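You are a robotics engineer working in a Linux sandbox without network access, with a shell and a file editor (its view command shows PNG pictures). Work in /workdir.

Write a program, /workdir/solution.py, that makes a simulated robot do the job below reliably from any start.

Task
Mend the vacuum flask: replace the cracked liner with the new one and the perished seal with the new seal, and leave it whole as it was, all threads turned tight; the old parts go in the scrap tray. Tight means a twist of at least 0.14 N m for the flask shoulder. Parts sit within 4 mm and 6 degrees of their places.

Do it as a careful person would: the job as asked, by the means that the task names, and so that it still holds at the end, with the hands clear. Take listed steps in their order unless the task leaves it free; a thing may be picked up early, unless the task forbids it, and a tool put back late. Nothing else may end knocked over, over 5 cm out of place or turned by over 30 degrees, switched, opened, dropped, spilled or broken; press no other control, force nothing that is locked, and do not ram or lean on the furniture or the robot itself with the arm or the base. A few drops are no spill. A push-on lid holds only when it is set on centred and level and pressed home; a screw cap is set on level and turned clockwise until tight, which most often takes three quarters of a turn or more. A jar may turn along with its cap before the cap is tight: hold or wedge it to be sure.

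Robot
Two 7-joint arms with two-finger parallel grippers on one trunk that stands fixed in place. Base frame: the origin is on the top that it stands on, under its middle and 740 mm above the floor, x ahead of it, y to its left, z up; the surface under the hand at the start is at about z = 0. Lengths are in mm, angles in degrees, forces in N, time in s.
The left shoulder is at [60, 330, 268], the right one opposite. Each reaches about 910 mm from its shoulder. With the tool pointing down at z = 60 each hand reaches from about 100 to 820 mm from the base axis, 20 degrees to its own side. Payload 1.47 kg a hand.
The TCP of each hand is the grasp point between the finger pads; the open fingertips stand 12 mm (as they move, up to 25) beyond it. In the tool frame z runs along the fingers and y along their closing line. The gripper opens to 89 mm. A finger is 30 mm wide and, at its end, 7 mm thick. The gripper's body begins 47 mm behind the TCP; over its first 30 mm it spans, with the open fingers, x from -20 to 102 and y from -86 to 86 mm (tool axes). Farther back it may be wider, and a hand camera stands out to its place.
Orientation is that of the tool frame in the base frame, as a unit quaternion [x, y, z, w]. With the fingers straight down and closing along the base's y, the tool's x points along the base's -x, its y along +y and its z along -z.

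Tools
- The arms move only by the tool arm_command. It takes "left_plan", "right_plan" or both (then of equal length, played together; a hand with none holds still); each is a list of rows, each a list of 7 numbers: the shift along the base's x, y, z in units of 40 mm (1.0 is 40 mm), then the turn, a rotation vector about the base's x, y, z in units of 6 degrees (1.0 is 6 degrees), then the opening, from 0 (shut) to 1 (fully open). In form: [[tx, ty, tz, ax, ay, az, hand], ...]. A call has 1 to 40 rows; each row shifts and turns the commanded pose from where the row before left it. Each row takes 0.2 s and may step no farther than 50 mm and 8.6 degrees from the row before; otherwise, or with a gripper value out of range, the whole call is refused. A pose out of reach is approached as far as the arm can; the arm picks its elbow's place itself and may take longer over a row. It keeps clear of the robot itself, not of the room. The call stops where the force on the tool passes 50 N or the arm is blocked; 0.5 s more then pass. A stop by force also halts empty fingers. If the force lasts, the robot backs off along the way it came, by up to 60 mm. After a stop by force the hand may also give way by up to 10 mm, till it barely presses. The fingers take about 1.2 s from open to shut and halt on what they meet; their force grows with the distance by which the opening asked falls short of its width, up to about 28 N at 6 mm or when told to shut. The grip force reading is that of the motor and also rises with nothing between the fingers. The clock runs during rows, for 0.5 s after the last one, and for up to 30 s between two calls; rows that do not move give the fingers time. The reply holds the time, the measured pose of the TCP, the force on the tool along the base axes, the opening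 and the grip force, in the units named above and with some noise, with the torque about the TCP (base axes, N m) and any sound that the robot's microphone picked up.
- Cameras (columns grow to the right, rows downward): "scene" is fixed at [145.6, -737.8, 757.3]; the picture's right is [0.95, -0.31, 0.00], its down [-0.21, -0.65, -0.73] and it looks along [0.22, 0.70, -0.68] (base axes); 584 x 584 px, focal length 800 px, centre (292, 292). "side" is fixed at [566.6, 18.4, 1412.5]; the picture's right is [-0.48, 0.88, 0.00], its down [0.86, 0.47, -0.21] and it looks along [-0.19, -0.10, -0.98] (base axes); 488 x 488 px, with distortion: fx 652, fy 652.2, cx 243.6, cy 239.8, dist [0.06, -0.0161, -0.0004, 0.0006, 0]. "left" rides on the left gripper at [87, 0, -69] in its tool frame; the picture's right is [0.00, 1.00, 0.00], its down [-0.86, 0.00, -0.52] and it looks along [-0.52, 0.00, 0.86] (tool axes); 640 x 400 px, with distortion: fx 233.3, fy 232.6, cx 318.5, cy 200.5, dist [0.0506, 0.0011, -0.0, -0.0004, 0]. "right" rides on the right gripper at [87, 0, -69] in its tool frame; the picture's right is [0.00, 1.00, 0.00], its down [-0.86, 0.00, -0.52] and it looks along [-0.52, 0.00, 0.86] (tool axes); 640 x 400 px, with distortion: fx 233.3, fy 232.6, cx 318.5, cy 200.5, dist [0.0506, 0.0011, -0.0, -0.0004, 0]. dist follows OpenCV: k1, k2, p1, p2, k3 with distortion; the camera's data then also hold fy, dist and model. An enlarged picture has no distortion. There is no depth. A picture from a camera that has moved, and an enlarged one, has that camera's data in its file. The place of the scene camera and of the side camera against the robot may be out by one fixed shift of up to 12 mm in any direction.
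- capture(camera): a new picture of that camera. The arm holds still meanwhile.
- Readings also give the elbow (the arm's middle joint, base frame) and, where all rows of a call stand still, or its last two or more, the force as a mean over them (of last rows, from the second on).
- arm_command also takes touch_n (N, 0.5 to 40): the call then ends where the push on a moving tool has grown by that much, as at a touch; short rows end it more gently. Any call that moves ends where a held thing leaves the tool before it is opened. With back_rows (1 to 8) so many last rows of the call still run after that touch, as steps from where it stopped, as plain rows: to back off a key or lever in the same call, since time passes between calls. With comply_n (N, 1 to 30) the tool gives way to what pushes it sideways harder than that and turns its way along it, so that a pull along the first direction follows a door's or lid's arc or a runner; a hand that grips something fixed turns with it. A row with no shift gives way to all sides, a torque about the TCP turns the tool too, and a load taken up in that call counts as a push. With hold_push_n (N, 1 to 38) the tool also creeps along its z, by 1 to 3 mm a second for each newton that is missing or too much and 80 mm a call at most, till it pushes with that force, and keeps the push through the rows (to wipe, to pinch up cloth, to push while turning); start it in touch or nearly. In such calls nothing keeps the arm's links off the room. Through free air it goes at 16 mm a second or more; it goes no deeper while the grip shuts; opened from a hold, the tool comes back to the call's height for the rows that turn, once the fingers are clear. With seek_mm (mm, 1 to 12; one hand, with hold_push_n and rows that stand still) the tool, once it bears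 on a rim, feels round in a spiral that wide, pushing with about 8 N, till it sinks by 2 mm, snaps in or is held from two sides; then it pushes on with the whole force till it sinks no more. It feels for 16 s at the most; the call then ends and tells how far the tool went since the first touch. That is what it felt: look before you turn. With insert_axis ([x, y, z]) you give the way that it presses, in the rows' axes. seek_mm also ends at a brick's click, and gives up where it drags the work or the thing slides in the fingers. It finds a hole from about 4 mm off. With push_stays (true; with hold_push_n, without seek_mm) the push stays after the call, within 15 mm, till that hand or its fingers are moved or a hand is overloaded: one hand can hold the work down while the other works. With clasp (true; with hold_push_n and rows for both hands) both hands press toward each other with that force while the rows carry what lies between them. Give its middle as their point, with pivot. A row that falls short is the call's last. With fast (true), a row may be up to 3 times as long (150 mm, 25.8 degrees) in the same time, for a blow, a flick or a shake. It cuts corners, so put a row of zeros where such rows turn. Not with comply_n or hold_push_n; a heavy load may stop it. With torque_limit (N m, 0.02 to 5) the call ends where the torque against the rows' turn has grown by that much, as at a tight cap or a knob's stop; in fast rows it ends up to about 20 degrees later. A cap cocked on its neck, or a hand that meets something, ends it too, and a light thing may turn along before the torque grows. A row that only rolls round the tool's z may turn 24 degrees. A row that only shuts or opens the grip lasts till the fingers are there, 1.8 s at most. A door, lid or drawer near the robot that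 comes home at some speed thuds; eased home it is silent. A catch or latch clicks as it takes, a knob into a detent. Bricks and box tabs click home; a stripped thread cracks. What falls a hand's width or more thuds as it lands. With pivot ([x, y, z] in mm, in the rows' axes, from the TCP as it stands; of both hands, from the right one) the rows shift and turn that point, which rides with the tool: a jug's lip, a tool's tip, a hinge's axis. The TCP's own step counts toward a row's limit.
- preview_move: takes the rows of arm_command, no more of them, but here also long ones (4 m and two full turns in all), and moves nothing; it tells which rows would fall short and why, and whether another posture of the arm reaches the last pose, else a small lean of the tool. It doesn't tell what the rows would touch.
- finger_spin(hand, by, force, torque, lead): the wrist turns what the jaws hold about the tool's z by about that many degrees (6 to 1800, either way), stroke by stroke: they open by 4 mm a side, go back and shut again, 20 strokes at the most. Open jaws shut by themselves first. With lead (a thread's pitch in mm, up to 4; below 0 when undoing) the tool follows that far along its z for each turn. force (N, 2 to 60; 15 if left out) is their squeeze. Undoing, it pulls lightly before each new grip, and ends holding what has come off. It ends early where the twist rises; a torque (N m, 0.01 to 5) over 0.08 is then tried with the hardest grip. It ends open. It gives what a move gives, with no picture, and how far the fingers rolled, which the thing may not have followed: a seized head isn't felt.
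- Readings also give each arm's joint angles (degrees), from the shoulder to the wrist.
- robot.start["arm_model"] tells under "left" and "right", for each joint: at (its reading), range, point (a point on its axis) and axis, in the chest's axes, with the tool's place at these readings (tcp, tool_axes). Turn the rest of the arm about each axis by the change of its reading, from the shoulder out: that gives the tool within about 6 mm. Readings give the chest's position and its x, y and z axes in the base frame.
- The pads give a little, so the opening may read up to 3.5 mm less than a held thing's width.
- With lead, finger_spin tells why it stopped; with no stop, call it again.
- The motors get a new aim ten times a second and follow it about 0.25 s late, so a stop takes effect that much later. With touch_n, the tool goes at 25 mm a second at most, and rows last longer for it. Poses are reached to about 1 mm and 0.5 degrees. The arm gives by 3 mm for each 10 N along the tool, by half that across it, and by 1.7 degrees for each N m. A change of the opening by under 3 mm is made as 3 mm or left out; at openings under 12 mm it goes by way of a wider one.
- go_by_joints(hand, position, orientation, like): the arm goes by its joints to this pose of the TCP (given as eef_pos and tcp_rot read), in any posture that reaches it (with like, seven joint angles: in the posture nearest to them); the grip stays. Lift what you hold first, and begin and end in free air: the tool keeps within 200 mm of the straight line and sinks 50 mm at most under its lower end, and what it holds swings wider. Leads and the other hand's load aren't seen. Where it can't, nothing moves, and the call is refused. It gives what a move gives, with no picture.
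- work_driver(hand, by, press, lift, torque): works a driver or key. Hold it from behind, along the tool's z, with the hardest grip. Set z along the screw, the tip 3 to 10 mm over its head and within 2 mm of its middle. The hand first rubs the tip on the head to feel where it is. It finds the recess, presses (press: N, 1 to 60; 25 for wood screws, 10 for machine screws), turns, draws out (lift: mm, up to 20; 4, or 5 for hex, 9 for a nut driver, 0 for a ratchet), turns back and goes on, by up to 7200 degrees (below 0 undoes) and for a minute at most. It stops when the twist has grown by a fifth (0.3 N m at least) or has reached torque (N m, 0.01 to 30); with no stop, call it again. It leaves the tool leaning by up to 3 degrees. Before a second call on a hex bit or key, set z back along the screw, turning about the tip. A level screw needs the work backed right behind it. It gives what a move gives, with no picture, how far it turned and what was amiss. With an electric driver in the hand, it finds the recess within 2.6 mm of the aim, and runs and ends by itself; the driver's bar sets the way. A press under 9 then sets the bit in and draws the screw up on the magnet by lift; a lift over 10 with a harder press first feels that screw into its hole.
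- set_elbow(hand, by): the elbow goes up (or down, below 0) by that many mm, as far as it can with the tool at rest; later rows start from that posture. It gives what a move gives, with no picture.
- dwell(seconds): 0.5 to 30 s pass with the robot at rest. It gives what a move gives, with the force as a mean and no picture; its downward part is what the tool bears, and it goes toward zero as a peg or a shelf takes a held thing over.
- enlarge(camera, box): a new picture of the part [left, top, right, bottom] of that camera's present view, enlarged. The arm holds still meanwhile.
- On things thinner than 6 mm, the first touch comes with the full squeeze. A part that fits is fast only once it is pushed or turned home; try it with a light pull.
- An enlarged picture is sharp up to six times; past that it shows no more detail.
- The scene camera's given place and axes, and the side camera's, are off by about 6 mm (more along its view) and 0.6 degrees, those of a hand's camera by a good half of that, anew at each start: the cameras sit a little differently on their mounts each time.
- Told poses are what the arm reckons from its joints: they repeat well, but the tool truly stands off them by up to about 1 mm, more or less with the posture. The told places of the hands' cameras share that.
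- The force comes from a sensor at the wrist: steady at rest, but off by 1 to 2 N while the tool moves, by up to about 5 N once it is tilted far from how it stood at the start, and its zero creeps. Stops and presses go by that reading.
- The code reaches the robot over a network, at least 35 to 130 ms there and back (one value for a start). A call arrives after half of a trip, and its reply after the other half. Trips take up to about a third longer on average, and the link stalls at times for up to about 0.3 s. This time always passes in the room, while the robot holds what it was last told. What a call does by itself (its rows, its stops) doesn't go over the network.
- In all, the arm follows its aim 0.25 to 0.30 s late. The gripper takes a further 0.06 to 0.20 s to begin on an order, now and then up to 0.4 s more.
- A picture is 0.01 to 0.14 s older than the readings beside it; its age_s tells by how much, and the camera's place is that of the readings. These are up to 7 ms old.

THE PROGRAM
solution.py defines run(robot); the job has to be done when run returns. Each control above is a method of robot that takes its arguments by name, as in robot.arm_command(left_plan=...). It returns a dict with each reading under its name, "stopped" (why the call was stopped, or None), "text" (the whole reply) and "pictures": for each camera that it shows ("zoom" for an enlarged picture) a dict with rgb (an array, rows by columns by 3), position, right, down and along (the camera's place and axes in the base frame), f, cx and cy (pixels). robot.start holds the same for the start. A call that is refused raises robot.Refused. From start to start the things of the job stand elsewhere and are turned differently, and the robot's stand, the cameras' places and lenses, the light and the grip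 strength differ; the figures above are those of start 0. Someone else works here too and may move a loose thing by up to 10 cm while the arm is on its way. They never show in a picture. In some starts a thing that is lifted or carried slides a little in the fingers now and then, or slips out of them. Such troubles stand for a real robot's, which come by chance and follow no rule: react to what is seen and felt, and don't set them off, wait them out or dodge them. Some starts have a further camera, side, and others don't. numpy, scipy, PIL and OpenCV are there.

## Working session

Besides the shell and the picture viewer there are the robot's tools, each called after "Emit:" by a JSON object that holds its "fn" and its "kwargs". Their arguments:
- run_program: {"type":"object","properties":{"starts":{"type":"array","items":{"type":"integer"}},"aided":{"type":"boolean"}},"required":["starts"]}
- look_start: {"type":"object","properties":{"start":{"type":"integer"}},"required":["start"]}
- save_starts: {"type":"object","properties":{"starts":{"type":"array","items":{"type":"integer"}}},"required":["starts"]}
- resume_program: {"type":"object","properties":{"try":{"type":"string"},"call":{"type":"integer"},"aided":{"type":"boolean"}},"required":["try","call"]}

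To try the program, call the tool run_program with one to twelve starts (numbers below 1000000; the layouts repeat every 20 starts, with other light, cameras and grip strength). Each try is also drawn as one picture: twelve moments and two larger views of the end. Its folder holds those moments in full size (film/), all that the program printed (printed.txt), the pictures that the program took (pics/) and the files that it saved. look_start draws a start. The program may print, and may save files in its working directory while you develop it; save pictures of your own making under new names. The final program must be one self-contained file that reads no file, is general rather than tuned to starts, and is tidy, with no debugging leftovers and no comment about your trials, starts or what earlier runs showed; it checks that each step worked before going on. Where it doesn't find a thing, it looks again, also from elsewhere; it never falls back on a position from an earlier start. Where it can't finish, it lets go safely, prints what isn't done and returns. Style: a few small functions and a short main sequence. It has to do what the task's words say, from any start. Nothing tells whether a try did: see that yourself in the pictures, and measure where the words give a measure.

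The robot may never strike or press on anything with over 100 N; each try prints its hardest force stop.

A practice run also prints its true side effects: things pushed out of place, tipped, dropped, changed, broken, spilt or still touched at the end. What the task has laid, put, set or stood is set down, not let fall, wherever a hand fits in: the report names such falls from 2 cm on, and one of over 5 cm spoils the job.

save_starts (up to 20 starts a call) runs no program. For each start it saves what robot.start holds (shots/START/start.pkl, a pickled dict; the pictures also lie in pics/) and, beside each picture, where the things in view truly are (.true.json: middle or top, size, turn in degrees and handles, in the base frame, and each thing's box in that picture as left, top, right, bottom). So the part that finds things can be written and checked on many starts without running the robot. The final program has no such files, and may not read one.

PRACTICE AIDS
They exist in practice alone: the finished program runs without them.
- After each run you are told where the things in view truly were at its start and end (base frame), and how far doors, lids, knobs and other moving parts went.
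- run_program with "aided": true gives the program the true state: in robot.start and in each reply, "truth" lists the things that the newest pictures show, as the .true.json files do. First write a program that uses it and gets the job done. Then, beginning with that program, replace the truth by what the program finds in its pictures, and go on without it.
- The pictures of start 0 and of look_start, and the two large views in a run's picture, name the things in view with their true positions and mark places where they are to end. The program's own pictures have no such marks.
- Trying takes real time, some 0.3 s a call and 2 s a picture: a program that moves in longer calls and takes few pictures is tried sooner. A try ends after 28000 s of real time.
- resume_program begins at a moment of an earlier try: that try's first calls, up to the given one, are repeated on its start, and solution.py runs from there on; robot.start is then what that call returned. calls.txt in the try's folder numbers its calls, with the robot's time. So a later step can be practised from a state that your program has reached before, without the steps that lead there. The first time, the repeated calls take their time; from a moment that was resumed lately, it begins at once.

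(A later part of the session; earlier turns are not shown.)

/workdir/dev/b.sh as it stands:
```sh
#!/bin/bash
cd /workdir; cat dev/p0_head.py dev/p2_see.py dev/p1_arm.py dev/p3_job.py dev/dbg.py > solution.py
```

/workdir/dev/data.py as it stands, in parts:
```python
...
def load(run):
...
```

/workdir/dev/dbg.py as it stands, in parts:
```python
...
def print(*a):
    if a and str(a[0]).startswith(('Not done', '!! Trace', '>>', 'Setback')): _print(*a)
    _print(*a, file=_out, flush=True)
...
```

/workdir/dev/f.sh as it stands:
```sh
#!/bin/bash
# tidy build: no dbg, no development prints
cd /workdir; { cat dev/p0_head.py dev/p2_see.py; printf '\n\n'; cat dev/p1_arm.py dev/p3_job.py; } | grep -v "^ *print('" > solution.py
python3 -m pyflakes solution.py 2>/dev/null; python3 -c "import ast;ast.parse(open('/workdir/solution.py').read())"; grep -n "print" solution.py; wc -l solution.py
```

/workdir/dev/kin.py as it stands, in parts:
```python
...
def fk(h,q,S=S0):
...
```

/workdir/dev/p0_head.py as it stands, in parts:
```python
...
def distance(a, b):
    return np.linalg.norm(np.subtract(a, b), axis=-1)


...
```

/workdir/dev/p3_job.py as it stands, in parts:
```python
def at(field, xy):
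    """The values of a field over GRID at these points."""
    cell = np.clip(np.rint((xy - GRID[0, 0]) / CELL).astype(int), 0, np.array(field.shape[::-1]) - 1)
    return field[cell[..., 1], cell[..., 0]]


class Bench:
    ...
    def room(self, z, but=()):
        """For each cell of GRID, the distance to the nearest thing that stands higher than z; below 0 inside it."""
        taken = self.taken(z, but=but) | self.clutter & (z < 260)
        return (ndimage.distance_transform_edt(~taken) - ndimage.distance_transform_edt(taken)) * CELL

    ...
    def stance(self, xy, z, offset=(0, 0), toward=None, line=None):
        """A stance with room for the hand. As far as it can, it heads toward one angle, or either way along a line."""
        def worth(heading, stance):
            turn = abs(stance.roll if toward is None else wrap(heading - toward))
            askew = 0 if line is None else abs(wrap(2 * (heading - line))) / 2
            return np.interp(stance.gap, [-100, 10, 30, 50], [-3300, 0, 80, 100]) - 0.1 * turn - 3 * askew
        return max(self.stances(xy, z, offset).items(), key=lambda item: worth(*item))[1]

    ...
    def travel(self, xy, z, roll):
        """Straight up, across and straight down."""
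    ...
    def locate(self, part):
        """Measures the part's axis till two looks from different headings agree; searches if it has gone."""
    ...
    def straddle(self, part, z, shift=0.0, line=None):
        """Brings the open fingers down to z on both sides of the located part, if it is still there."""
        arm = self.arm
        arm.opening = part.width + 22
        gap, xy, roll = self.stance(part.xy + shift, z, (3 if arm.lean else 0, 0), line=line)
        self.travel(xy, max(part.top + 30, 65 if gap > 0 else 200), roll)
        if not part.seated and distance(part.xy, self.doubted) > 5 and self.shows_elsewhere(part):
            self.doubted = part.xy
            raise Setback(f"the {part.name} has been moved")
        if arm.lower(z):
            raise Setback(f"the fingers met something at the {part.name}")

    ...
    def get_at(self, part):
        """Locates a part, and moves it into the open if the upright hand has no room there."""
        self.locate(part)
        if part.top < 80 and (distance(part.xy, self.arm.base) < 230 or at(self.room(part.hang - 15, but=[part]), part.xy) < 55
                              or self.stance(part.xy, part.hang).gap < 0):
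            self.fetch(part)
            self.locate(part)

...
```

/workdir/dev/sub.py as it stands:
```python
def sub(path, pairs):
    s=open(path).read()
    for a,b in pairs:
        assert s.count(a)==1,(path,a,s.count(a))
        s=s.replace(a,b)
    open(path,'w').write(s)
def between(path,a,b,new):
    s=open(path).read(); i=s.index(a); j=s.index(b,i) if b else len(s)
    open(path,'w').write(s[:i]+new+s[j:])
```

```bash
cd /workdir && cat > /tmp/ed.py <<'EOF'
import sys; sys.path.insert(0,'dev')
from sub import *
sub('dev/p3_job.py', [
 ('''        self.locate(part)
        if part.top < 80 and (distance(part.xy, self.arm.base) < 230 or at(self.room(part.hang - 15, but=[part]), part.xy) < 55
                              or self.stance(part.xy, part.hang).gap < 0):
''', '''        self.locate(part)
        self.arm.opening = part.width + 22
        if part.top < 80 and (distance(part.xy, self.arm.base) < 230 or at(self.room(part.hang - 15, but=[part]), part.xy) < 55
                              or self.stance(part.xy, part.hang).gap < 0):
'''),
 ('''        self.travel(xy, max(part.top + 30, 65 if gap > 0 else 200), roll)
''', '''        print('   GAP', part.name, round(gap), arm.lean, round(at(self.room(part.hang - 15, but=[part]), part.xy)), round(distance(part.xy, self.arm.base)))
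        self.travel(xy, max(part.top + 30, 65 if gap > 0 else 200), roll)
'''),
])
EOF
python3 /tmp/ed.py; dev/b.sh
```

```text
(no output)
```

Emit:
{"fn": "run_program", "kwargs": {"starts": [68,69,70,71,72,73,74,75,76,77,78,79], "aided": true}}

```text
start 68: the program ran to its end; ended at 703 s after 334 calls; force stops 0; side effects: none; picture: runs/069_start68/film.png
truly, at the start (base frame, mm): flask body middle [356.0, 4.0, 68.0], turned -145.0 degrees; new liner middle [368.0, -280.0, 96.0], turned -68.0 degrees; new seal middle [426.0, -170.0, 6.0], turned -54.0 degrees; flask cover middle [377.0, 18.0, 207.0], turned -145.0 degrees; flask shoulder middle [377.0, 18.0, 166.0], turned -145.0 degrees; scrap tray top [383.0, 250.0, 4.0], turned 90.0 degrees; liner carton middle [368.0, -280.0, 25.0], turned -68.0 degrees; scrap tray middle [383.0, 250.0, 18.0], turned -90.0 degrees; flask leaflet middle [642.0, 92.0, 133.0], turned -89.0 degrees
truly, at the end (base frame, mm): flask body middle [364.0, 0.0, 68.0], turned -135.0 degrees; new liner middle [382.0, 18.0, 103.0], turned -129.0 degrees; new seal middle [382.0, 18.0, 192.0], turned 34.0 degrees; flask cover middle [382.0, 18.0, 207.0], turned -44.0 degrees; flask shoulder middle [382.0, 18.0, 166.0], turned -145.0 degrees; cracked liner middle [342.0, 256.0, 97.0], turned -133.0 degrees; perished seal middle [434.0, 251.0, 10.0], turned 137.0 degrees; scrap tray top [383.0, 250.0, 4.0], turned 90.0 degrees; liner carton middle [368.0, -280.0, 25.0], turned -68.0 degrees

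start 69: the program ran to its end; ended at 1128 s after 600 calls; force stops 0; side effects: none; picture: runs/069_start69/film.png
truly, at the start (base frame, mm): flask body middle [431.0, 71.0, 68.0], turned -90.0 degrees; new liner middle [518.0, -179.0, 96.0], turned -114.0 degrees; new seal middle [406.0, -49.0, 6.0], turned 46.0 degrees; flask cover middle [431.0, 96.0, 207.0], turned -90.0 degrees; flask shoulder middle [431.0, 96.0, 166.0], turned -90.0 degrees; scrap tray top [383.0, 350.0, 4.0], turned 90.0 degrees
truly, at the end (base frame, mm): flask body middle [439.0, 76.0, 68.0], turned -74.0 degrees; new liner middle [431.0, 101.0, 103.0], turned 167.0 degrees; new seal middle [306.0, 248.0, 6.0], turned 10.0 degrees; pouring ring middle [360.0, -75.0, 88.0], turned -19.0 degrees; cork stopper middle [359.0, -76.0, 84.0], turned -19.0 degrees; flask cover middle [227.0, 59.0, 36.0], turned -80.0 degrees; flask shoulder middle [360.0, -75.0, 43.0], turned -19.0 degrees; cracked liner middle [342.0, 356.0, 97.0], turned -44.0 degrees; perished seal middle [434.0, 357.0, 10.0], turned -4.0 degrees; scrap tray top [383.0, 350.0, 4.0], turned 90.0 degrees; scrap tray middle [383.0, 350.0, 18.0], turned -90.0 degrees; flask leaflet middle [632.0, 182.0, 133.0], turned -90.0 degrees
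Setback: the new seal has left its seat.
Setback: the fingers met something at the new seal.
Setback: the fingers met something at the new seal.
Setback: the fingers met something at the new seal.
Setback: the fingers met something at the new seal.
Setback: the fingers met something at the new seal.
Setback: the fingers met something at the new seal.
Setback: the fingers met something at the new seal.
Not done: screw the shoulder on, put the cover on. Reason: the fingers met something at the new seal.

start 70: the program ran to its end; ended at 745 s after 350 calls; force stops 0; side effects: none; picture: runs/069_start70/film.png
truly, at the start (base frame, mm): flask body middle [315.0, 77.0, 68.0], turned -48.0 degrees; new liner middle [474.0, -163.0, 96.0], turned -120.0 degrees; new seal middle [476.0, 110.0, 6.0], turned -42.0 degrees; flask cover middle [298.0, 96.0, 207.0], turned -48.0 degrees; flask shoulder middle [298.0, 96.0, 166.0], turned -48.0 degrees; scrap tray top [383.0, 350.0, 4.0], turned 90.0 degrees; flask leaflet middle [635.0, 298.0, 133.0], turned -85.0 degrees; scrap tray middle [383.0, 350.0, 18.0], turned -90.0 degrees; liner carton middle [474.0, -163.0, 25.0], turned -120.0 degrees
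truly, at the end (base frame, mm): flask body middle [325.0, 99.0, 68.0], turned -26.0 degrees; new liner middle [302.0, 111.0, 103.0], turned 17.0 degrees; new seal middle [303.0, 110.0, 192.0], turned -45.0 degrees; flask cover middle [302.0, 110.0, 207.0], turned 50.0 degrees; flask shoulder middle [303.0, 110.0, 166.0], turned -2.0 degrees; cracked liner middle [341.0, 353.0, 97.0], turned -25.0 degrees; perished seal middle [435.0, 354.0, 10.0], turned -34.0 degrees; scrap tray top [383.0, 350.0, 4.0], turned 90.0 degrees

start 71: the program ran to its end; ended at 741 s after 345 calls; force stops 0; side effects: none; picture: runs/069_start71/film.png
truly, at the start (base frame, mm): flask body middle [386.0, -223.0, 68.0], turned -94.0 degrees; new liner middle [519.0, -374.0, 96.0], turned -52.0 degrees; new seal middle [393.0, -413.0, 6.0], turned -67.0 degrees; flask cover middle [387.0, -198.0, 207.0], turned -94.0 degrees; flask shoulder middle [387.0, -198.0, 166.0], turned -94.0 degrees; scrap tray top [383.0, 150.0, 4.0], turned 90.0 degrees; scrap tray middle [383.0, 150.0, 18.0], turned -90.0 degrees; flask leaflet middle [666.0, 133.0, 133.0], turned -92.0 degrees
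truly, at the end (base frame, mm): flask body middle [396.0, -227.0, 68.0], turned -98.0 degrees; new liner middle [400.0, -203.0, 103.0], turned 109.0 degrees; new seal middle [400.0, -202.0, 192.0], turned -11.0 degrees; flask cover middle [399.0, -202.0, 207.0], turned 98.0 degrees; flask shoulder middle [400.0, -202.0, 166.0], turned 54.0 degrees; cracked liner middle [346.0, 157.0, 97.0], turned -84.0 degrees; perished seal middle [436.0, 152.0, 10.0], turned -65.0 degrees; scrap tray top [383.0, 150.0, 4.0], turned 90.0 degrees; liner carton middle [519.0, -374.0, 25.0], turned -52.0 degrees

start 72: the program ran to its end; ended at 744 s after 358 calls; force stops 0; side effects: none; picture: runs/069_start72/film.png
truly, at the start (base frame, mm): flask body middle [349.0, -80.0, 68.0], turned -110.0 degrees; new liner middle [530.0, -273.0, 96.0], turned -89.0 degrees; new seal middle [374.0, -228.0, 6.0], turned 31.0 degrees; flask cover middle [357.0, -56.0, 207.0], turned -110.0 degrees; flask shoulder middle [357.0, -56.0, 166.0], turned -110.0 degrees; scrap tray top [383.0, 250.0, 4.0], turned 90.0 degrees; scrap tray middle [383.0, 250.0, 18.0], turned -90.0 degrees; flask leaflet middle [642.0, 239.0, 133.0], turned -84.0 degrees
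truly, at the end (base frame, mm): flask body middle [364.0, -76.0, 68.0], turned -96.0 degrees; new liner middle [365.0, -51.0, 103.0], turned -163.0 degrees; new seal middle [366.0, -51.0, 192.0], turned 16.0 degrees; pouring ring middle [366.0, -51.0, 211.0], turned 44.0 degrees; cork stopper middle [365.0, -51.0, 207.0], turned 47.0 degrees; flask cover middle [366.0, -51.0, 207.0], turned -8.0 degrees; flask shoulder middle [366.0, -51.0, 166.0], turned 45.0 degrees; cracked liner middle [346.0, 255.0, 97.0], turned -91.0 degrees; perished seal middle [434.0, 254.0, 10.0], turned -174.0 degrees; scrap tray top [383.0, 250.0, 4.0], turned 90.0 degrees

start 73: the program ran to its end; ended at 784 s after 368 calls; force stops 0; side effects: none; picture: runs/069_start73/film.png
truly, at the start (base frame, mm): flask body middle [260.0, -56.0, 68.0], turned -109.0 degrees; new liner middle [516.0, -141.0, 96.0], turned -79.0 degrees; new seal middle [334.0, 80.0, 6.0], turned -58.0 degrees; flask cover middle [268.0, -32.0, 207.0], turned -109.0 degrees; flask shoulder middle [268.0, -32.0, 166.0], turned -109.0 degrees; scrap tray top [383.0, 300.0, 4.0], turned 90.0 degrees; liner carton middle [516.0, -141.0, 25.0], turned -79.0 degrees; scrap tray middle [383.0, 300.0, 18.0], turned -90.0 degrees; flask leaflet middle [666.0, 245.0, 133.0], turned -90.0 degrees
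truly, at the end (base frame, mm): flask body middle [271.0, -44.0, 68.0], turned -86.0 degrees; new liner middle [269.0, -18.0, 103.0], turned 60.0 degrees; new seal middle [269.0, -18.0, 192.0], turned 36.0 degrees; pouring ring middle [268.0, -19.0, 211.0], turned 42.0 degrees; cork stopper middle [269.0, -18.0, 207.0], turned 49.0 degrees; flask cover middle [269.0, -19.0, 207.0], turned 61.0 degrees; flask shoulder middle [269.0, -18.0, 166.0], turned 40.0 degrees; cracked liner middle [347.0, 306.0, 97.0], turned -85.0 degrees; perished seal middle [432.0, 306.0, 10.0], turned -65.0 degrees; scrap tray top [383.0, 300.0, 4.0], turned 90.0 degrees

start 74: the program ran to its end; ended at 1263 s after 607 calls; force stops 0; side effects: none; picture: runs/069_start74/film.png
truly, at the start (base frame, mm): flask body middle [395.0, -136.0, 68.0], turned -39.0 degrees; new liner middle [391.0, -330.0, 96.0], turned -80.0 degrees; new seal middle [233.0, -150.0, 6.0], turned -101.0 degrees; flask cover middle [375.0, -120.0, 207.0], turned -39.0 degrees; flask shoulder middle [375.0, -120.0, 166.0], turned -39.0 degrees; scrap tray top [333.0, 200.0, 4.0], turned 90.0 degrees; flask leaflet middle [560.0, 206.0, 133.0], turned -90.0 degrees; scrap tray middle [333.0, 200.0, 18.0], turned -90.0 degrees
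truly, at the end (base frame, mm): flask body middle [401.0, -135.0, 68.0], turned -42.0 degrees; new liner middle [382.0, -119.0, 103.0], turned -163.0 degrees; new seal middle [381.0, -119.0, 192.0], turned -89.0 degrees; pouring ring middle [382.0, -118.0, 211.0], turned 33.0 degrees; cork stopper middle [382.0, -119.0, 207.0], turned 34.0 degrees; flask cover middle [382.0, -117.0, 207.0], turned 81.0 degrees; flask shoulder middle [382.0, -118.0, 166.0], turned 33.0 degrees; cracked liner middle [296.0, 198.0, 97.0], turned -28.0 degrees; perished seal middle [385.0, 210.0, 10.0], turned -124.0 degrees; scrap tray top [333.0, 200.0, 4.0], turned 90.0 degrees; liner carton middle [391.0, -330.0, 25.0], turned -80.0 degrees
Setback: the new seal does not sit level.
Setback: the new seal has been moved.
Setback: the new seal does not sit level.

start 75: the program ran to its end; ended at 723 s after 347 calls; force stops 0; side effects: none; picture: runs/069_start75/film.png
truly, at the start (base frame, mm): flask body middle [273.0, -32.0, 68.0], turned -65.0 degrees; new liner middle [420.0, -300.0, 96.0], turned -127.0 degrees; new seal middle [315.0, -181.0, 6.0], turned -11.0 degrees; flask cover middle [262.0, -9.0, 207.0], turned -65.0 degrees; flask shoulder middle [262.0, -9.0, 166.0], turned -65.0 degrees; scrap tray top [383.0, 250.0, 4.0], turned 90.0 degrees; scrap tray middle [383.0, 250.0, 18.0], turned -90.0 degrees; liner carton middle [420.0, -300.0, 25.0], turned -127.0 degrees; flask leaflet middle [662.0, 105.0, 133.0], turned -91.0 degrees
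truly, at the end (base frame, mm): flask body middle [278.0, -19.0, 68.0], turned -54.0 degrees; new liner middle [262.0, 2.0, 103.0], turned 24.0 degrees; new seal middle [263.0, 2.0, 192.0], turned -6.0 degrees; pouring ring middle [263.0, 2.0, 211.0], turned -12.0 degrees; cork stopper middle [262.0, 1.0, 207.0], turned -2.0 degrees; flask cover middle [263.0, 3.0, 207.0], turned 36.0 degrees; flask shoulder middle [263.0, 2.0, 166.0], turned -12.0 degrees; cracked liner middle [346.0, 255.0, 97.0], turned -46.0 degrees; perished seal middle [431.0, 253.0, 10.0], turned -45.0 degrees; scrap tray top [383.0, 250.0, 4.0], turned 90.0 degrees

start 76: the program ran to its end; ended at 681 s after 323 calls; force stops 0; side effects: none; picture: runs/069_start76/film.png
truly, at the start (base frame, mm): flask body middle [303.0, -57.0, 68.0], turned -105.0 degrees; new liner middle [546.0, -155.0, 96.0], turned -89.0 degrees; new seal middle [408.0, -263.0, 6.0], turned -164.0 degrees; flask cover middle [309.0, -33.0, 207.0], turned -105.0 degrees; flask shoulder middle [309.0, -33.0, 166.0], turned -105.0 degrees; scrap tray top [383.0, 250.0, 4.0], turned 90.0 degrees; scrap tray middle [383.0, 250.0, 18.0], turned -90.0 degrees; liner carton middle [546.0, -155.0, 25.0], turned -89.0 degrees; flask leaflet middle [662.0, 171.0, 133.0], turned -90.0 degrees
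truly, at the end (base frame, mm): flask body middle [314.0, -51.0, 68.0], turned -90.0 degrees; new liner middle [314.0, -27.0, 103.0], turned -166.0 degrees; new seal middle [314.0, -26.0, 192.0], turned 118.0 degrees; pouring ring middle [314.0, -25.0, 211.0], turned 53.0 degrees; cork stopper middle [314.0, -26.0, 207.0], turned 53.0 degrees; flask cover middle [315.0, -25.0, 207.0], turned -171.0 degrees; flask shoulder middle [314.0, -26.0, 166.0], turned 53.0 degrees; cracked liner middle [346.0, 255.0, 97.0], turned -86.0 degrees; perished seal middle [439.0, 256.0, 10.0], turned -83.0 degrees; scrap tray top [383.0, 250.0, 4.0], turned 90.0 degrees

start 77: the program ran to its end; ended at 741 s after 353 calls; force stops 0; side effects: none; picture: runs/069_start77/film.png
truly, at the start (base frame, mm): flask body middle [274.0, 14.0, 68.0], turned -154.0 degrees; new liner middle [439.0, -234.0, 96.0], turned -73.0 degrees; new seal middle [230.0, -160.0, 6.0], turned 77.0 degrees; flask cover middle [297.0, 25.0, 207.0], turned -154.0 degrees; flask shoulder middle [297.0, 25.0, 166.0], turned -154.0 degrees; scrap tray top [333.0, 250.0, 4.0], turned 90.0 degrees; liner carton middle [439.0, -234.0, 25.0], turned -73.0 degrees; scrap tray middle [333.0, 250.0, 18.0], turned -90.0 degrees; flask leaflet middle [574.0, 108.0, 133.0], turned -92.0 degrees
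truly, at the end (base frame, mm): flask body middle [283.0, 23.0, 68.0], turned -161.0 degrees; new liner middle [308.0, 31.0, 103.0], turned 54.0 degrees; new seal middle [307.0, 32.0, 192.0], turned 81.0 degrees; pouring ring middle [307.0, 31.0, 211.0], turned -122.0 degrees; cork stopper middle [307.0, 31.0, 207.0], turned -113.0 degrees; flask cover middle [307.0, 32.0, 207.0], turned 155.0 degrees; flask shoulder middle [307.0, 31.0, 166.0], turned -122.0 degrees; cracked liner middle [295.0, 254.0, 97.0], turned -135.0 degrees; perished seal middle [385.0, 259.0, 10.0], turned 145.0 degrees; scrap tray top [333.0, 250.0, 4.0], turned 90.0 degrees; liner carton middle [439.0, -234.0, 25.0], turned -73.0 degrees

start 78: the program ran to its end; ended at 766 s after 368 calls; force stops 0; side effects: none; picture: runs/069_start78/film.png
truly, at the start (base frame, mm): flask body middle [360.0, -105.0, 68.0], turned -89.0 degrees; new liner middle [510.0, -203.0, 96.0], turned -65.0 degrees; new seal middle [415.0, -320.0, 6.0], turned -124.0 degrees; flask cover middle [359.0, -79.0, 207.0], turned -89.0 degrees; flask shoulder middle [359.0, -79.0, 166.0], turned -89.0 degrees; scrap tray top [383.0, 250.0, 4.0], turned 90.0 degrees; scrap tray middle [383.0, 250.0, 18.0], turned -90.0 degrees; flask leaflet middle [644.0, 113.0, 133.0], turned -99.0 degrees
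truly, at the end (base frame, mm): flask body middle [367.0, -101.0, 68.0], turned -86.0 degrees; new liner middle [364.0, -77.0, 103.0], turned -153.0 degrees; new seal middle [364.0, -77.0, 192.0], turned -58.0 degrees; pouring ring middle [365.0, -76.0, 211.0], turned 59.0 degrees; cork stopper middle [364.0, -77.0, 207.0], turned 81.0 degrees; flask cover middle [365.0, -76.0, 207.0], turned 101.0 degrees; flask shoulder middle [365.0, -76.0, 166.0], turned 59.0 degrees; cracked liner middle [344.0, 257.0, 97.0], turned -75.0 degrees; perished seal middle [434.0, 255.0, 10.0], turned -72.0 degrees; scrap tray top [383.0, 250.0, 4.0], turned 90.0 degrees; liner carton middle [510.0, -203.0, 25.0], turned -65.0 degrees

start 79: the program ran to its end; ended at 817 s after 392 calls; force stops 0; side effects: none; picture: runs/069_start79/film.png
truly, at the start (base frame, mm): flask body middle [374.0, -107.0, 68.0], turned -85.0 degrees; new liner middle [275.0, -258.0, 96.0], turned -90.0 degrees; new seal middle [256.0, 4.0, 6.0], turned -4.0 degrees; flask cover middle [372.0, -82.0, 207.0], turned -85.0 degrees; flask shoulder middle [372.0, -82.0, 166.0], turned -85.0 degrees; scrap tray top [283.0, 250.0, 4.0], turned 90.0 degrees; liner carton middle [275.0, -258.0, 25.0], turned -90.0 degrees; flask leaflet middle [530.0, 234.0, 133.0], turned -92.0 degrees
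truly, at the end (base frame, mm): flask body middle [386.0, -99.0, 68.0], turned -63.0 degrees; new liner middle [374.0, -77.0, 103.0], turned -175.0 degrees; new seal middle [374.0, -77.0, 192.0], turned -160.0 degrees; flask cover middle [375.0, -75.0, 207.0], turned 37.0 degrees; flask shoulder middle [374.0, -76.0, 166.0], turned -8.0 degrees; cracked liner middle [246.0, 251.0, 97.0], turned -58.0 degrees; perished seal middle [327.0, 249.0, 10.0], turned -71.0 degrees; scrap tray top [283.0, 250.0, 4.0], turned 90.0 degrees; liner carton middle [275.0, -258.0, 25.0], turned -90.0 degrees
```

```bash
cd /workdir; grep -n "STEP\|Setback\|T new seal\|CANT\|PRESS\|LAY\|GAUGE\|GAP" runs/069_start69/log.txt | cut -c1-150 | sed -n 1,200p | tail -60; grep -h GAP runs/069*/log.txt | awk '{print $2,$3,$4,$5}' | sort | uniq -c | awk '$4<25' 
```

```text
466:      T new seal [306.0, 248.0, 6.0] yaw 10.0 tilt 180 [0.0, 12.0]
489:   SIGHT new seal [305.28, 249.96] [0.0, 0.0]
496:   SIGHT new seal [305.28, 249.75] [0.0, 0.0]
498:Setback: the new seal has left its seat.
524:   GAP new liner 40 0.0 118 435
533:   GAUGE new liner -120 1.4 [0.62, -0.66]
534:   GAP new liner 35 0.0 118 437
543:   GAUGE new liner -50 0.38 [0.37, 0.25]
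548:   SIGHT new seal [303.72, 249.22] [0.0, 0.0]
553:   SIGHT new seal [306.03, 247.55] [0.0, 0.0]
557:   GAP new seal 18 24 30 258
564:Setback: the fingers met something at the new seal.
582:   GAP new liner 40 0 118 435
590:   GAUGE new liner -120 1.46 [1.08, -0.78]
591:   GAP new liner 30 0 118 437
600:   GAUGE new liner -50 0.87 [0.88, 0.54]
605:   SIGHT new seal [304.79, 248.15] [0.0, 0.0]
610:   SIGHT new seal [304.64, 248.38] [0.0, 0.0]
614:   GAP new seal 18 24 30 258
622:Setback: the fingers met something at the new seal.
640:   GAP new liner 40 0 118 435
648:   GAUGE new liner -120 1.34 [1.27, -0.74]
649:   GAP new liner 35 0 118 437
658:   GAUGE new liner -50 0.48 [0.43, 0.64]
663:   SIGHT new seal [304.76, 248.47] [0.0, 0.0]
668:   SIGHT new seal [304.88, 248.45] [0.0, 0.0]
672:   GAP new seal 18 24 30 258
679:Setback: the fingers met something at the new seal.
696:   GAP new liner 40 0 118 435
705:   GAUGE new liner -120 1.25 [0.8, -0.55]
706:   GAP new liner 30 0 118 437
715:   GAUGE new liner -50 0.17 [-0.06, 0.02]
720:   SIGHT new seal [304.89, 248.47] [0.0, 0.0]
725:   SIGHT new seal [304.64, 248.18] [0.0, 0.0]
729:   GAP new seal 18 24 30 258
736:Setback: the fingers met something at the new seal.
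753:   GAP new liner 40 0 118 435
761:   GAUGE new liner -120 1.45 [1.08, -0.75]
762:   GAP new liner 25 0 118 437
771:   GAUGE new liner -40 0.61 [0.82, 0.8]
776:   SIGHT new seal [304.63, 248.4] [0.0, 0.0]
781:   SIGHT new seal [304.79, 248.28] [0.0, 0.0]
785:   GAP new seal 18 24 30 258
793:Setback: the fingers met something at the new seal.
811:   GAP new liner 40 0 118 435
819:   GAUGE new liner -120 1.38 [0.83, -0.67]
820:   GAP new liner 25 0 118 436
829:   GAUGE new liner -40 0.89 [1.17, 1.01]
834:   SIGHT new seal [304.63, 248.16] [0.0, 0.0]
839:   SIGHT new seal [304.95, 248.18] [0.0, 0.0]
843:   GAP new seal 18 24 30 258
851:Setback: the fingers met something at the new seal.
868:   GAP new liner 40 0 118 435
876:   GAUGE new liner -120 1.68 [1.5, -0.84]
877:   GAP new liner 25 0 118 437
886:   GAUGE new liner -40 0.47 [0.46, 0.29]
891:   SIGHT new seal [304.8, 248.24] [0.0, 0.0]
896:   SIGHT new seal [304.69, 248.21] [0.0, 0.0]
900:   GAP new seal 18 24 30 258
907:Setback: the fingers met something at the new seal.
      1 new seal 10 0.0
      1 new seal 15 0.0
      7 new seal 18 24
      1 new seal 20 0.0
      1 new seal 21 0
      1 new seal 21 24
      2 new seal 5 0.0
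      1 new seal 7 24
```

```bash
cd /workdir && sed -n 385,470p runs/069_start69/log.txt | grep -v "PEAK\|NOTE" | sed -E "s/ M=\[[^]]*\]//; s/ j=\[[^]]*\]//; s/, /,/g" | cut -c1-150; echo ....; sed -n 553,566p runs/069_start69/log.txt | cut -c1-190
```

```text
 257  527.5 r 3  p=[431.3,102.2,218.9] h=50 F=[0.38,-0.3,0.51] w=44.8 g=0.1
 258  529.1 r 3  p=[430.5,101.9,219.8] h=50 F=[0.51,0.06,0.5] w=59.8 g=0.0
 259  530.4 r 3  p=[431.2,102.0,243.7] h=50 F=[0.5,-0.1,0.4] w=59.8 g=0.1
 260  531.8 r 4  p=[430.6,101.9,299.5] h=50 F=[0.6,0.0,0.3] w=59.8 g=0.2
 261  534.7 r 11  p=[487.5,37.3,299.8] h=130 F=[0.4,0.0,0.6] w=59.8 g=0.1
 262 r enlarge locate:new seal
      T new seal [433.0,102.0,196.0] yaw -176.0 tilt 14 [183.0,208.0]
   SIGHT new seal [432.8,103.7] [1.31,0.52]
 263  540.1 r 23  p=[375.7,167.6,299.6] h=-50 F=[0.5,-0.1,0.5] w=59.8 g=0.1
 264 r enlarge locate:new seal
   SIGHT new seal [432.59,103.75] [1.09,0.53]
   LOCATED new seal [432.69,103.73] err [-0.3  1.7] cam [1.03,-2.68,-0.41,0.05]
   CANT 1.31 24.0
   GAP new seal 35 0.0 -93 572
 265  545.2 r 21  p=[427.7,101.9,299.7] h=110 F=[0.4,0.1,0.4] w=66.1 g=0.2
 266  546.6 r 4  p=[427.4,101.7,227.1] h=110 F=[0.3,-0.1,0.5] w=66.1 g=0.1
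 267  548.7 r 7 {'touch_n': 3.0} p=[427.8,101.4,199.2] h=110 F=[0.4,0.0,0.4] w=66.1 g=0.2
 268  550.5 r 3  p=[428.2,101.6,199.7] h=110 F=[1.08,0.31,0.91] w=44.1 g=0.3
 269  552.2 r 3  p=[428.3,101.7,199.7] h=110 F=[0.63,0.13,0.72] w=64.0 g=0.0
 270  554.0 r 6  p=[428.0,101.8,299.8] h=110 F=[0.6,-0.1,0.5] w=64.0 g=0.0
 271  555.5 r 4  p=[489.3,39.6,299.4] h=130 F=[0.5,0.0,0.4] w=64.0 g=0.0
 272 r enlarge locate:new seal
      T new seal [432.0,101.0,192.0] yaw -175.0 tilt 0 [186.0,198.0]
   SIGHT new seal [430.73,102.99] [0.17,0.09]
 273  560.9 r 23  p=[372.6,167.1,299.3] h=-50 F=[0.5,0.1,0.4] w=64.0 g=0.0
 274 r enlarge locate:new seal
   SIGHT new seal [430.86,103.23] [0.13,0.05]
   LOCATED new seal [430.8,103.11] err [-1.2  2.1] cam [1.02,-2.66,-0.4,0.03]
   CANT 0.16 25.0
 275  562.1 r 2  p=[372.8,167.0,299.5] h=-50 F=[0.4,0.0,0.4] w=64.0 g=0.0
 276  565.4 r 13  p=[430.8,103.9,299.8] h=50 F=[0.7,0.2,0.2] w=28.0 g=0.0
 277  566.7 r 3  p=[431.5,103.0,243.1] h=50 F=[0.6,0.1,0.4] w=28.0 g=0.0
 278  570.1 r 14 {'touch_n': 6} p=[431.6,103.9,223.6] h=50 F=[0.3,-0.3,1.2] w=28.0 g=0.5 STOP stopped in row 14 (right hand): the force on the tool ch
   PRESS new seal 1.1 1.2
 279  571.1 r 2  p=[431.4,103.3,242.6] h=50 F=[0.7,-0.1,0.4] w=28.0 g=0.0
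STEP screw_the_shoulder_on
 280  572.5 r 4  p=[430.5,103.6,300.0] h=50 F=[0.6,0.0,0.2] w=28.0 g=0.1
 281  575.2 r 10  p=[339.9,-200.1,429.4] h=25 F=[0.8,0.0,0.4] w=28.0 g=0.0
 282  576.1 r go_by_joints  p=[340.0,-200.4,429.4] h=25 F=[0.6,0.0,0.2] w=28.0 g=0.1
 283  579.6 r 14  p=[332.5,-138.8,300.1] h=130 F=[0.6,0.0,0.2] w=28.0 g=0.0
 284 r enlarge locate:flask shoulder
   SIGHT flask shoulder [275.3,-76.26] 
 285  585.0 r 23  p=[217.9,-13.1,300.1] h=-50 F=[0.5,-0.2,0.2] w=28.0 g=0.0
 286  586.6 r go_by_joints  p=[217.9,-12.9,300.0] h=-50 F=[0.6,-0.1,0.5] w=28.0 g=0.0
 287 r enlarge locate:flask shoulder
   SIGHT flask shoulder [275.42,-75.81] 
   LOCATED flask shoulder [275.36,-76.04] err [-1.6  1. ] cam [1.01,-2.64,-0.41,0.04]
   GAP flask shoulder 49 0.0 115 333
 288  590.9 r 17  p=[276.1,-76.6,299.6] h=80 F=[0.6,-0.2,0.3] w=72.8 g=0.0
 289  592.9 r 7  p=[275.1,-77.1,143.6] h=80 F=[0.6,0.0,0.4] w=72.8 g=0.0
 290 r capture straddle:flask shoulder
   THERE flask shoulder 1.0 0.4
 291  596.7 r 15 {'touch_n': 3.0} p=[275.0,-76.6,74.4] h=80 F=[0.6,0.0,0.2] w=72.8 g=0.1
 292  598.5 r 3  p=[275.1,-76.4,74.7] h=80 F=[0.63,0.14,0.63] w=51.1 g=26.9
 293  600.5 r 7  p=[275.6,-76.8,89.6] h=80 F=[0.4,-0.28,-0.66] w=51.1 g=27.5
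 294  603.2 r 10  p=[275.2,-76.6,303.7] h=80 F=[0.4,0.0,-0.7] w=51.1 g=27.3
 295  606.6 r 14  p=[487.7,39.5,302.7] h=130 F=[0.5,-0.2,-0.5] w=51.1 g=27.3
 296 r enlarge locate:new seal
      T pouring ring [488.0,39.0,317.0] yaw -23.0 tilt 0 [306.0,327.0]
      T cork stopper [488.0,38.0,313.0] yaw -23.0 tilt 0 [283.0,342.0]
      T flask shoulder [488.0,39.0,271.0] yaw -23.0 tilt 0 [228.0,315.0]
   SIGHT new seal [430.74,103.14] [0.16,0.03]
 297  612.1 r 23  p=[372.6,166.3,303.5] h=-50 F=[0.7,0.0,-0.4] w=51.1 g=26.4
 298  614.4 r go_by_joints  p=[374.3,167.4,302.5] h=-50 F=[0.5,-0.1,-0.9] w=50.8 g=26.2
 299 r enlarge locate:new seal
      T new seal [430.0,122.0,236.0] yaw -152.0 tilt 5 [227.0,244.0]
      T pouring ring [376.0,166.0,316.0] yaw 161.0 tilt 0 [306.0,326.0]
      T cork stopper [376.0,166.0,312.0] yaw 161.0 tilt 0 [283.0,341.0]
      T flask shoulder [376.0,165.0,271.0] yaw 161.0 tilt 0 [228.0,315.0]
   SIGHT new seal [428.34,123.33] [0.0,0.0]
 300  619.8 r 23  p=[486.2,59.4,303.4] h=130 F=[0.4,0.1,-0.4] w=50.8 g=26.5
 301 r enlarge locate:new seal
      T new seal [306.0,248.0,6.0] yaw 10.0 tilt 180 [0.0,12.0]
      T pouring ring [486.0,59.0,317.0] yaw -19.0 tilt 0 [306.0,327.0]
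      T cork stopper [486.0,58.0,313.0] yaw -19.0 tilt 0 [283.0,342.0]
      T flask shoulder [486.0,59.0,271.0] yaw -19.0 tilt 0 [228.0,315.0]
....
   SIGHT new seal [306.03, 247.55] [0.0, 0.0]
   LOCATED new seal [304.87, 248.39] err [-1.1  0.4] cam [4.02, 0.59, -0.32, -0.68]
 348  704.9 l 14  p=[340.3, 200.7, 300.0] h=-25 F=[0.7, 0.4, 0.0] M=[-0.04, 0.13, -0.01] w=66.5 g=0.0 j=[20, -34, 4, 135, 2, 78, -3]
 349  706.9 l 7  p=[340.3, 200.5, 299.7] h=-25 F=[0.67, 0.32, 0.34] M=[-0.03, 0.12, 0.06] w=66.5 g=0.1 j=[19, -12, 5, 116, 0, 100, -1]
   GAP new seal 18 24 30 258
 350  709.6 l 10  p=[305.2, 251.1, 299.3] h=-100 F=[0.7, 0.2, 0.1] M=[-0.03, 0.15, 0.07] w=66.5 g=0.1 j=[33, -38, 4, 139, -19, 89, -62]
 351  710.5 l go_by_joints  p=[305.4, 250.8, 299.4] h=-100 F=[0.8, 0.4, 0.3] M=[-0.06, 0.15, 0.07] w=66.5 g=0.1 j=[38, -38, 0, 139, -21, 90, -60]
 352  713.0 l 9  p=[304.4, 251.6, 66.1] h=-100 F=[0.7, 0.5, 0.3] M=[-0.08, 0.14, 0.06] w=66.5 g=0.0 j=[34, -15, -1, 164, -32, 46, -42]
 353 l capture straddle:new seal
   THERE new seal 1.0 0.6
 354  714.8 l 9 {'touch_n': 3.0} p=[305.2, 251.1, 48.8] h=-100 F=[0.5, -0.7, 1.0] M=[-0.05, 0.16, 0.1] w=66.5 g=0.3 j=[32, -11, -1, 164, -35, 42, -40] STOP stopped in row 6 (left hand): the 
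Setback: the fingers met something at the new seal.
 355  715.6 l 1  p=[305.1, 251.2, 48.9] h=-100 F=[0.7, -0.71, 1.03] M=[-0.05, 0.16, 0.1] w=66.5 g=0.2 j=[32, -11, -1, 164, -35, 42, -40]
 356  717.2 l 3  p=[305.1, 251.2, 48.9] h=-100 F=[0.66, 0.26, 0.15] M=[-0.06, 0.11, 0.06] w=82.2 g=0.1 j=[32, -11, -1, 164, -35, 42, -40]
```

View /workdir/runs/069_start69/film.png

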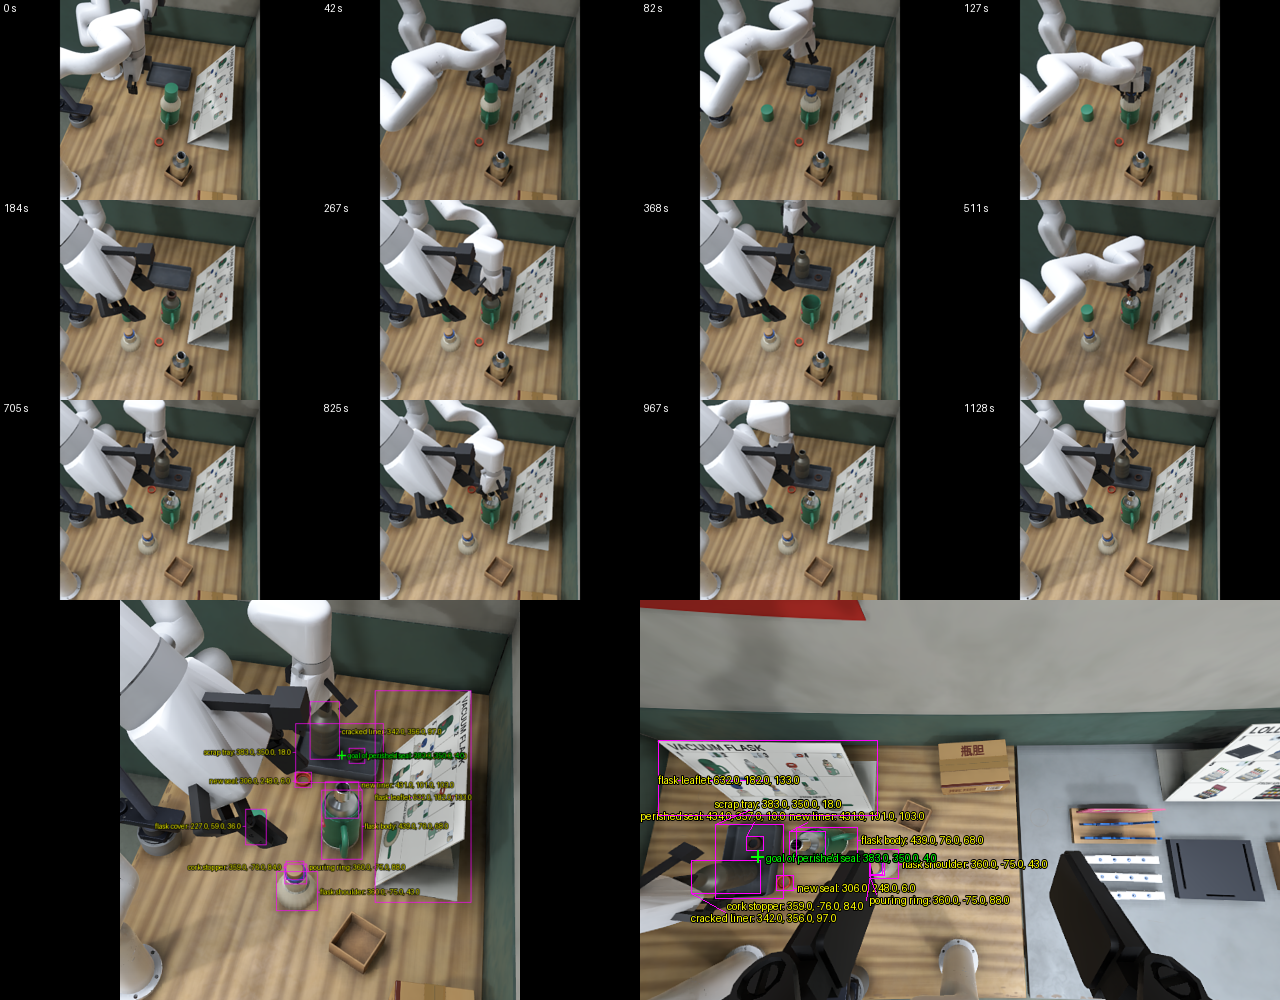

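```bash
cd /workdir && grep -E "^ 29[4-8] " runs/069_start69/log.txt | sed -E "s/ F=.*g=[0-9.]*//"; cat > /tmp/sq.py <<'EOF'
import re,glob,numpy as np
rows=[]
for f in sorted(glob.glob('runs/06[679]_*/log.txt')):
    prev=None
    for l in open(f):
        m=re.match(r'\s*(\d+)\s+([\d.]+) ([lr]) (\S+).*p=\[([^\]]*)\].* w=([\d.]+) g=([\d.]+) j=\[([^\]]*)\]',l)
        if not m: continue
        cur=dict(n=int(m[1]),t=float(m[2]),s=m[3],k=m[4],p=np.array(eval(m[5])),g=float(m[7]),j=np.array(eval(m[8])))
        if prev and cur['k']=='go_by_joints' and prev['s']==cur['s'] and np.linalg.norm(prev['p']-cur['p'])<6 and cur['p'][2]<420:
            rows.append((np.abs(cur['j']-prev['j']).max(),f[5:16],cur['n'],cur['s'],cur['g']>8,round(cur['t']-prev['t'],1),prev['j'].tolist(),cur['j'].tolist(),cur['p'].round().tolist()))
        prev=cur
print(len(rows), sum(r[4] for r in rows))
for r in sorted(rows,key=lambda r:-r[0])[:25]: print(*r)
print(np.percentile([r[0] for r in rows],[10,50,75,90]))
EOF
python3 /tmp/sq.py
```

```text
 294  603.2 r 10  p=[275.2, -76.6, 303.7] h=80 j=[82, -32, -25, 131, -13, 79, -17]
 295  606.6 r 14  p=[487.7, 39.5, 302.7] h=130 j=[75, 22, -44, 82, 15, 82, -99]
 296 r enlarge locate:new seal
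 297  612.1 r 23  p=[372.6, 166.3, 303.5] h=-50 j=[101, 39, -70, 73, 36, 91, 88]
 298  614.4 r go_by_joints  p=[374.3, 167.4, 302.5] h=-50 j=[57, 23, 1, 74, 0, 83, 108]
366 92
84 066_start40 200 r False 2.4 [111, -92, -32, 140, -40, 125, -43] [27, -56, -7, 147, -6, 89, -107] [259.0, -275.0, 300.0]
83 069_start73 206 r False 2.4 [87, -51, -42, 133, -31, 90, 33] [4, -35, 16, 135, 9, 79, -10] [341.0, -200.0, 300.0]
78 069_start71 159 r True 2.3 [-46, -40, 53, 107, 31, 98, 84] [32, -17, 2, 110, 1, 88, 114] [376.0, -113.0, 380.0]
77 067_start60 198 r False 2.3 [111, -93, -32, 139, -41, 126, -45] [34, -56, -12, 146, -10, 89, -103] [269.0, -281.0, 300.0]
75 066_start44 207 r False 2.3 [79, -46, -38, 134, -26, 86, 28] [4, -35, 16, 135, 9, 79, -10] [340.0, -199.0, 300.0]
74 066_start41 190 r True 2.2 [-6, -48, 45, 114, 33, 102, 76] [68, -26, 3, 116, 1, 89, 110] [168.0, -8.0, 381.0]
73 067_start62 216 r False 2.3 [77, -46, -37, 134, -25, 85, 27] [4, -35, 16, 135, 9, 79, -10] [340.0, -200.0, 299.0]
72 067_start55 169 r True 2.2 [2, -35, 47, 110, 25, 94, 66] [74, -19, -2, 111, -1, 88, 92] [183.0, 23.0, 380.0]
71 069_start69 298 r True 2.3 [101, 39, -70, 73, 36, 91, 88] [57, 23, 1, 74, 0, 83, 108] [374.0, 167.0, 302.0]
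70 066_start44 204 r False 2.2 [-8, -78, 33, 143, 34, 110, 62] [62, -55, 2, 147, 2, 88, 113] [148.0, -140.0, 300.0]
70 067_start57 397 r True 2.2 [-8, -12, 68, 103, 12, 82, 98] [62, -4, 5, 104, 0, 80, 107] [238.0, 92.0, 337.0]
67 066_start40 84 r False 2.1 [-32, -44, 56, 121, 35, 88, 84] [35, -19, 10, 124, 3, 75, 113] [324.0, -55.0, 300.0]
67 067_start58 125 l False 2.3 [-17, 22, 74, 94, -21, 80, -91] [38, 9, 7, 94, -1, 77, -105] [434.0, -36.0, 300.0]
67 069_start78 85 l False 2.2 [-17, 22, 74, 94, -21, 80, -91] [38, 9, 7, 94, -1, 77, -105] [436.0, -35.0, 301.0]
66 066_start47 214 r True 2.0 [3, -40, 44, 113, 27, 98, 64] [69, -23, 2, 115, 1, 89, 91] [168.0, 4.0, 380.0]
65 066_start44 247 r False 2.1 [69, -41, -32, 134, -20, 83, 21] [4, -35, 16, 135, 9, 79, -10] [340.0, -200.0, 300.0]
65 066_start45 282 r False 2.0 [128, -40, -47, 127, -28, 84, -88] [63, -25, 1, 129, 0, 76, -116] [212.0, -12.0, 299.0]
65 069_start75 167 r True 2.1 [3, -34, 48, 109, 24, 94, 67] [68, -19, 2, 111, 1, 88, 90] [182.0, 26.0, 380.0]
64 067_start58 83 l False 2.1 [-14, 21, 70, 93, -20, 80, -92] [39, 9, 6, 94, -1, 77, -105] [437.0, -38.0, 301.0]
64 067_start60 161 r True 2.1 [-18, -30, 47, 109, 22, 93, 96] [46, -18, 1, 110, 0, 88, 118] [319.0, -48.0, 381.0]
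63 066_start47 114 r True 2.0 [35, -45, -43, 130, -29, 87, 33] [-28, -29, 1, 132, 1, 77, 3] [355.0, -475.0, 303.0]
63 067_start67 167 r True 2.0 [4, -42, 42, 114, 27, 98, 62] [67, -26, 2, 117, 1, 89, 89] [173.0, -11.0, 381.0]
62 066_start41 226 r False 2.0 [86, 8, -60, 100, 7, 76, -95] [27, 4, 2, 101, 0, 75, -90] [493.0, -83.0, 300.0]
62 066_start51 160 r True 2.0 [-29, -29, 47, 109, 21, 92, 94] [33, -18, 2, 110, 0, 88, 114] [376.0, -113.0, 381.0]
62 069_start79 215 r False 2.1 [66, -41, -30, 135, -19, 82, 20] [4, -35, 16, 135, 9, 79, -9] [340.0, -200.0, 300.0]
[14. 33. 42. 57.]
```

```bash
cd /workdir && cat dev/kin.py; python3 -c "
import pickle,glob
f=sorted(glob.glob('shots/*/start.pkl'))[0]
d=pickle.load(open(f,'rb'));print(d['arm_model']['right'])"
```

```text
import pickle, numpy as np
from scipy.spatial.transform import Rotation as Rot
np.set_printoptions(precision=1,suppress=True,linewidth=160)
S0=pickle.load(open('/workdir/shots/0/start.pkl','rb'))
def fk(h,q,S=S0):
    m=S['arm_model'][h]; R=np.eye(3); t=np.zeros(3); pts=[]; axs=[]
    for i in range(7):
        p=np.array(m['point'][i]); a=np.array(m['axis'][i]); a=a/np.linalg.norm(a)
        pts.append(R@p+t); axs.append(R@a)
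        Ri=Rot.from_rotvec(a*np.radians(q[i]-m['at'][i])).as_matrix()
        t=t+R@(p-Ri@p); R=R@Ri
    o=np.array(S['chest position'])
    return np.array(pts)+o,np.array(axs),R@np.array(m['tcp'])+t+o,R@np.array(m['tool_axes']).T
def ray(p,u,v):
    x=(u-p['cx'])/p['f']; y=(v-p['cy'])/p.get('fy',p['f'])
    if 'dist' in p:
        k=p['dist']; x0,y0=x,y
        for _ in range(20):
            r2=x*x+y*y; g=1+k[0]*r2+k[1]*r2*r2; x,y=x0/g,y0/g
    return x*p['right']+y*p['down']+p['along']
def onz(p,u,v,z):
    d=ray(p,u,v); return p['position']+d*(z-p['position'][2])/d[2]
if __name__=='__main__':
    for q in ([27.5,-30.7,6.3,138.6,3.3,72.3,-149.2],[21.6,-32.7,6.8,153.4,3.8,59.7,-156.1],[22.6,-38.7,12.7,132.8,7.4,85.9,-149.6],[13.1,-44.6,7.2,163.4,74.1,60.9,-114.6],[46.7,-13.9,-8.8,100.3,-2.1,93.5,-141.9],[59.2,-28.9,4.4,127.2,2.1,81.6,-117.3]):
        P,A,t,R=fk('left',q); print('elbow',P[3],'axis',(A[3]*100),'wrist',P[5],'tcp',t)
    p=S0['pictures']['left']
    print(onz(p,575,2,0),onz(p,462,255,0))
    p=S0['pictures']['scene']
    print(onz(p,55,152,0),onz(p,250,122,0))
def jac(h,q):
    P,A,t,R=fk(h,q)
    return np.r_[np.cross(A,t-P).T,A.T],t,R,P,A
def dls(h,q,p,Rt,W=np.ones(7),n=1,L=300.):
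    q=np.array(q,float)
    for _ in range(n):
        J,t,R,P,A=jac(h,q)
        e=np.r_[(p-t)/L,Rot.from_matrix(Rt@R.T).as_rotvec()]
        J=J.copy(); J[:3]/=L; J=J*W
        q+=np.degrees(W*(J.T@np.linalg.solve(J@J.T+1e-6*np.eye(6),e)))
    return q
def downm(yaw): return (Rot.from_euler('z',yaw,degrees=True)*Rot.from_quat([0,1,0,0])).as_matrix()
def track(h,q,p1,yaw0,yaw1,n=40,W=np.ones(7)):
    p0=fk(h,q)[2]; out=[]
    for s in np.linspace(0,1,n+1)[1:]:
        q=dls(h,q,p0+(np.array(p1)-p0)*s,downm(yaw0+(yaw1-yaw0)*s),W,2); out.append(q)
    return np.array(out)
def ymax(q):
    P,A,t,R=fk('left',q); return P[3][1]+106*max(A[3][1],0)+30
{'at': [61.36, -46.38, -21.58, 116.33, -16.22, 107.35, -138.73], 'range': [[-175.0, 175.0], [-116.0, 118.0], [-175.0, 175.0], [-3.0, 181.0], [-175.0, 175.0], [-95.0, 178.0], [-175.0, 175.0]], 'point': [[60.0, -330.0, 0.0], [60.0, -330.0, 0.0], [-41.7, -516.2, 202.2], [-8.6, -495.9, 237.5], [235.2, -311.5, 410.4], [235.2, -311.5, 410.4], [292.4, -261.6, 313.4]], 'axis': [[0.0, 0.0, 1.0], [-0.8776, 0.4793, 0.0], [-0.347, -0.6354, 0.6898], [-0.6945, 0.6684, 0.2663], [0.7189, 0.6283, 0.2975], [-0.658, 0.753, -0.0004], [-0.0003, -0.0007, -1.0]], 'slides': [False, False, False, False, False, False, False], 'tcp': [292.3, -261.7, 163.6], 'tool_axes': [[-1.0, 0.0021, 0.0003], [0.0021, 1.0, -0.0007], [-0.0003, -0.0007, -1.0]]}
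```

```bash
cd /workdir && cat >> /tmp/sq.py <<'EOF'
import sys; sys.path.insert(0,'dev')
from kin import *
out=[]
for r in rows:
    h={'r':'right','l':'left'}[r[3]]; a,b=np.array(r[6],float),np.array(r[7],float)
    t0=fk(h,a)[2]; t1=fk(h,b)[2]; _,_,t,R=fk(h,(a+b)/2); d=t-(t0+t1)/2
    out.append((np.abs(b-a)[[0,2]].max(),np.hypot(*d[:2]),d[2],np.degrees(np.arccos(-R[2,2])),r[1],r[2]))
for lo,hi in ((0,15),(15,25),(25,35),(35,45),(45,60),(60,90)):
    s=np.array([o[1:4] for o in out if lo<=o[0]<hi]); print(lo,hi,len(s),'xy max',s[:,0].max().round(),'z min',s[:,1].min().round(),'z med',np.median(s[:,1]).round(),'tilt',s[:,2].max().round())
print([o for o in out if o[4]=='069_start69' and o[5]==298])
EOF
python3 /tmp/sq.py | tail -8
```

```text
[14. 33. 42. 57.]
0 15 44 xy max 1.0 z min -1.0 z med 0.0 tilt nan
15 25 54 xy max 2.0 z min -1.0 z med 3.0 tilt 23.0
25 35 102 xy max 7.0 z min 1.0 z med 5.0 tilt nan
35 45 90 xy max 11.0 z min -9.0 z med 8.0 tilt 2.0
45 60 45 xy max 16.0 z min -12.0 z med 16.0 tilt 4.0
60 90 31 xy max 38.0 z min -46.0 z med 26.0 tilt 6.0
[(np.float64(71.0), np.float64(16.339823175059927), np.float64(-46.48419407698498), np.float64(6.44681690501688), '069_start69', 298)]/tmp/sq.py:21: RuntimeWarning: invalid value encountered in arccos
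  out.append((np.abs(b-a)[[0,2]].max(),np.hypot(*d[:2]),d[2],np.degrees(np.arccos(-R[2,2])),r[1],r[2]))
```

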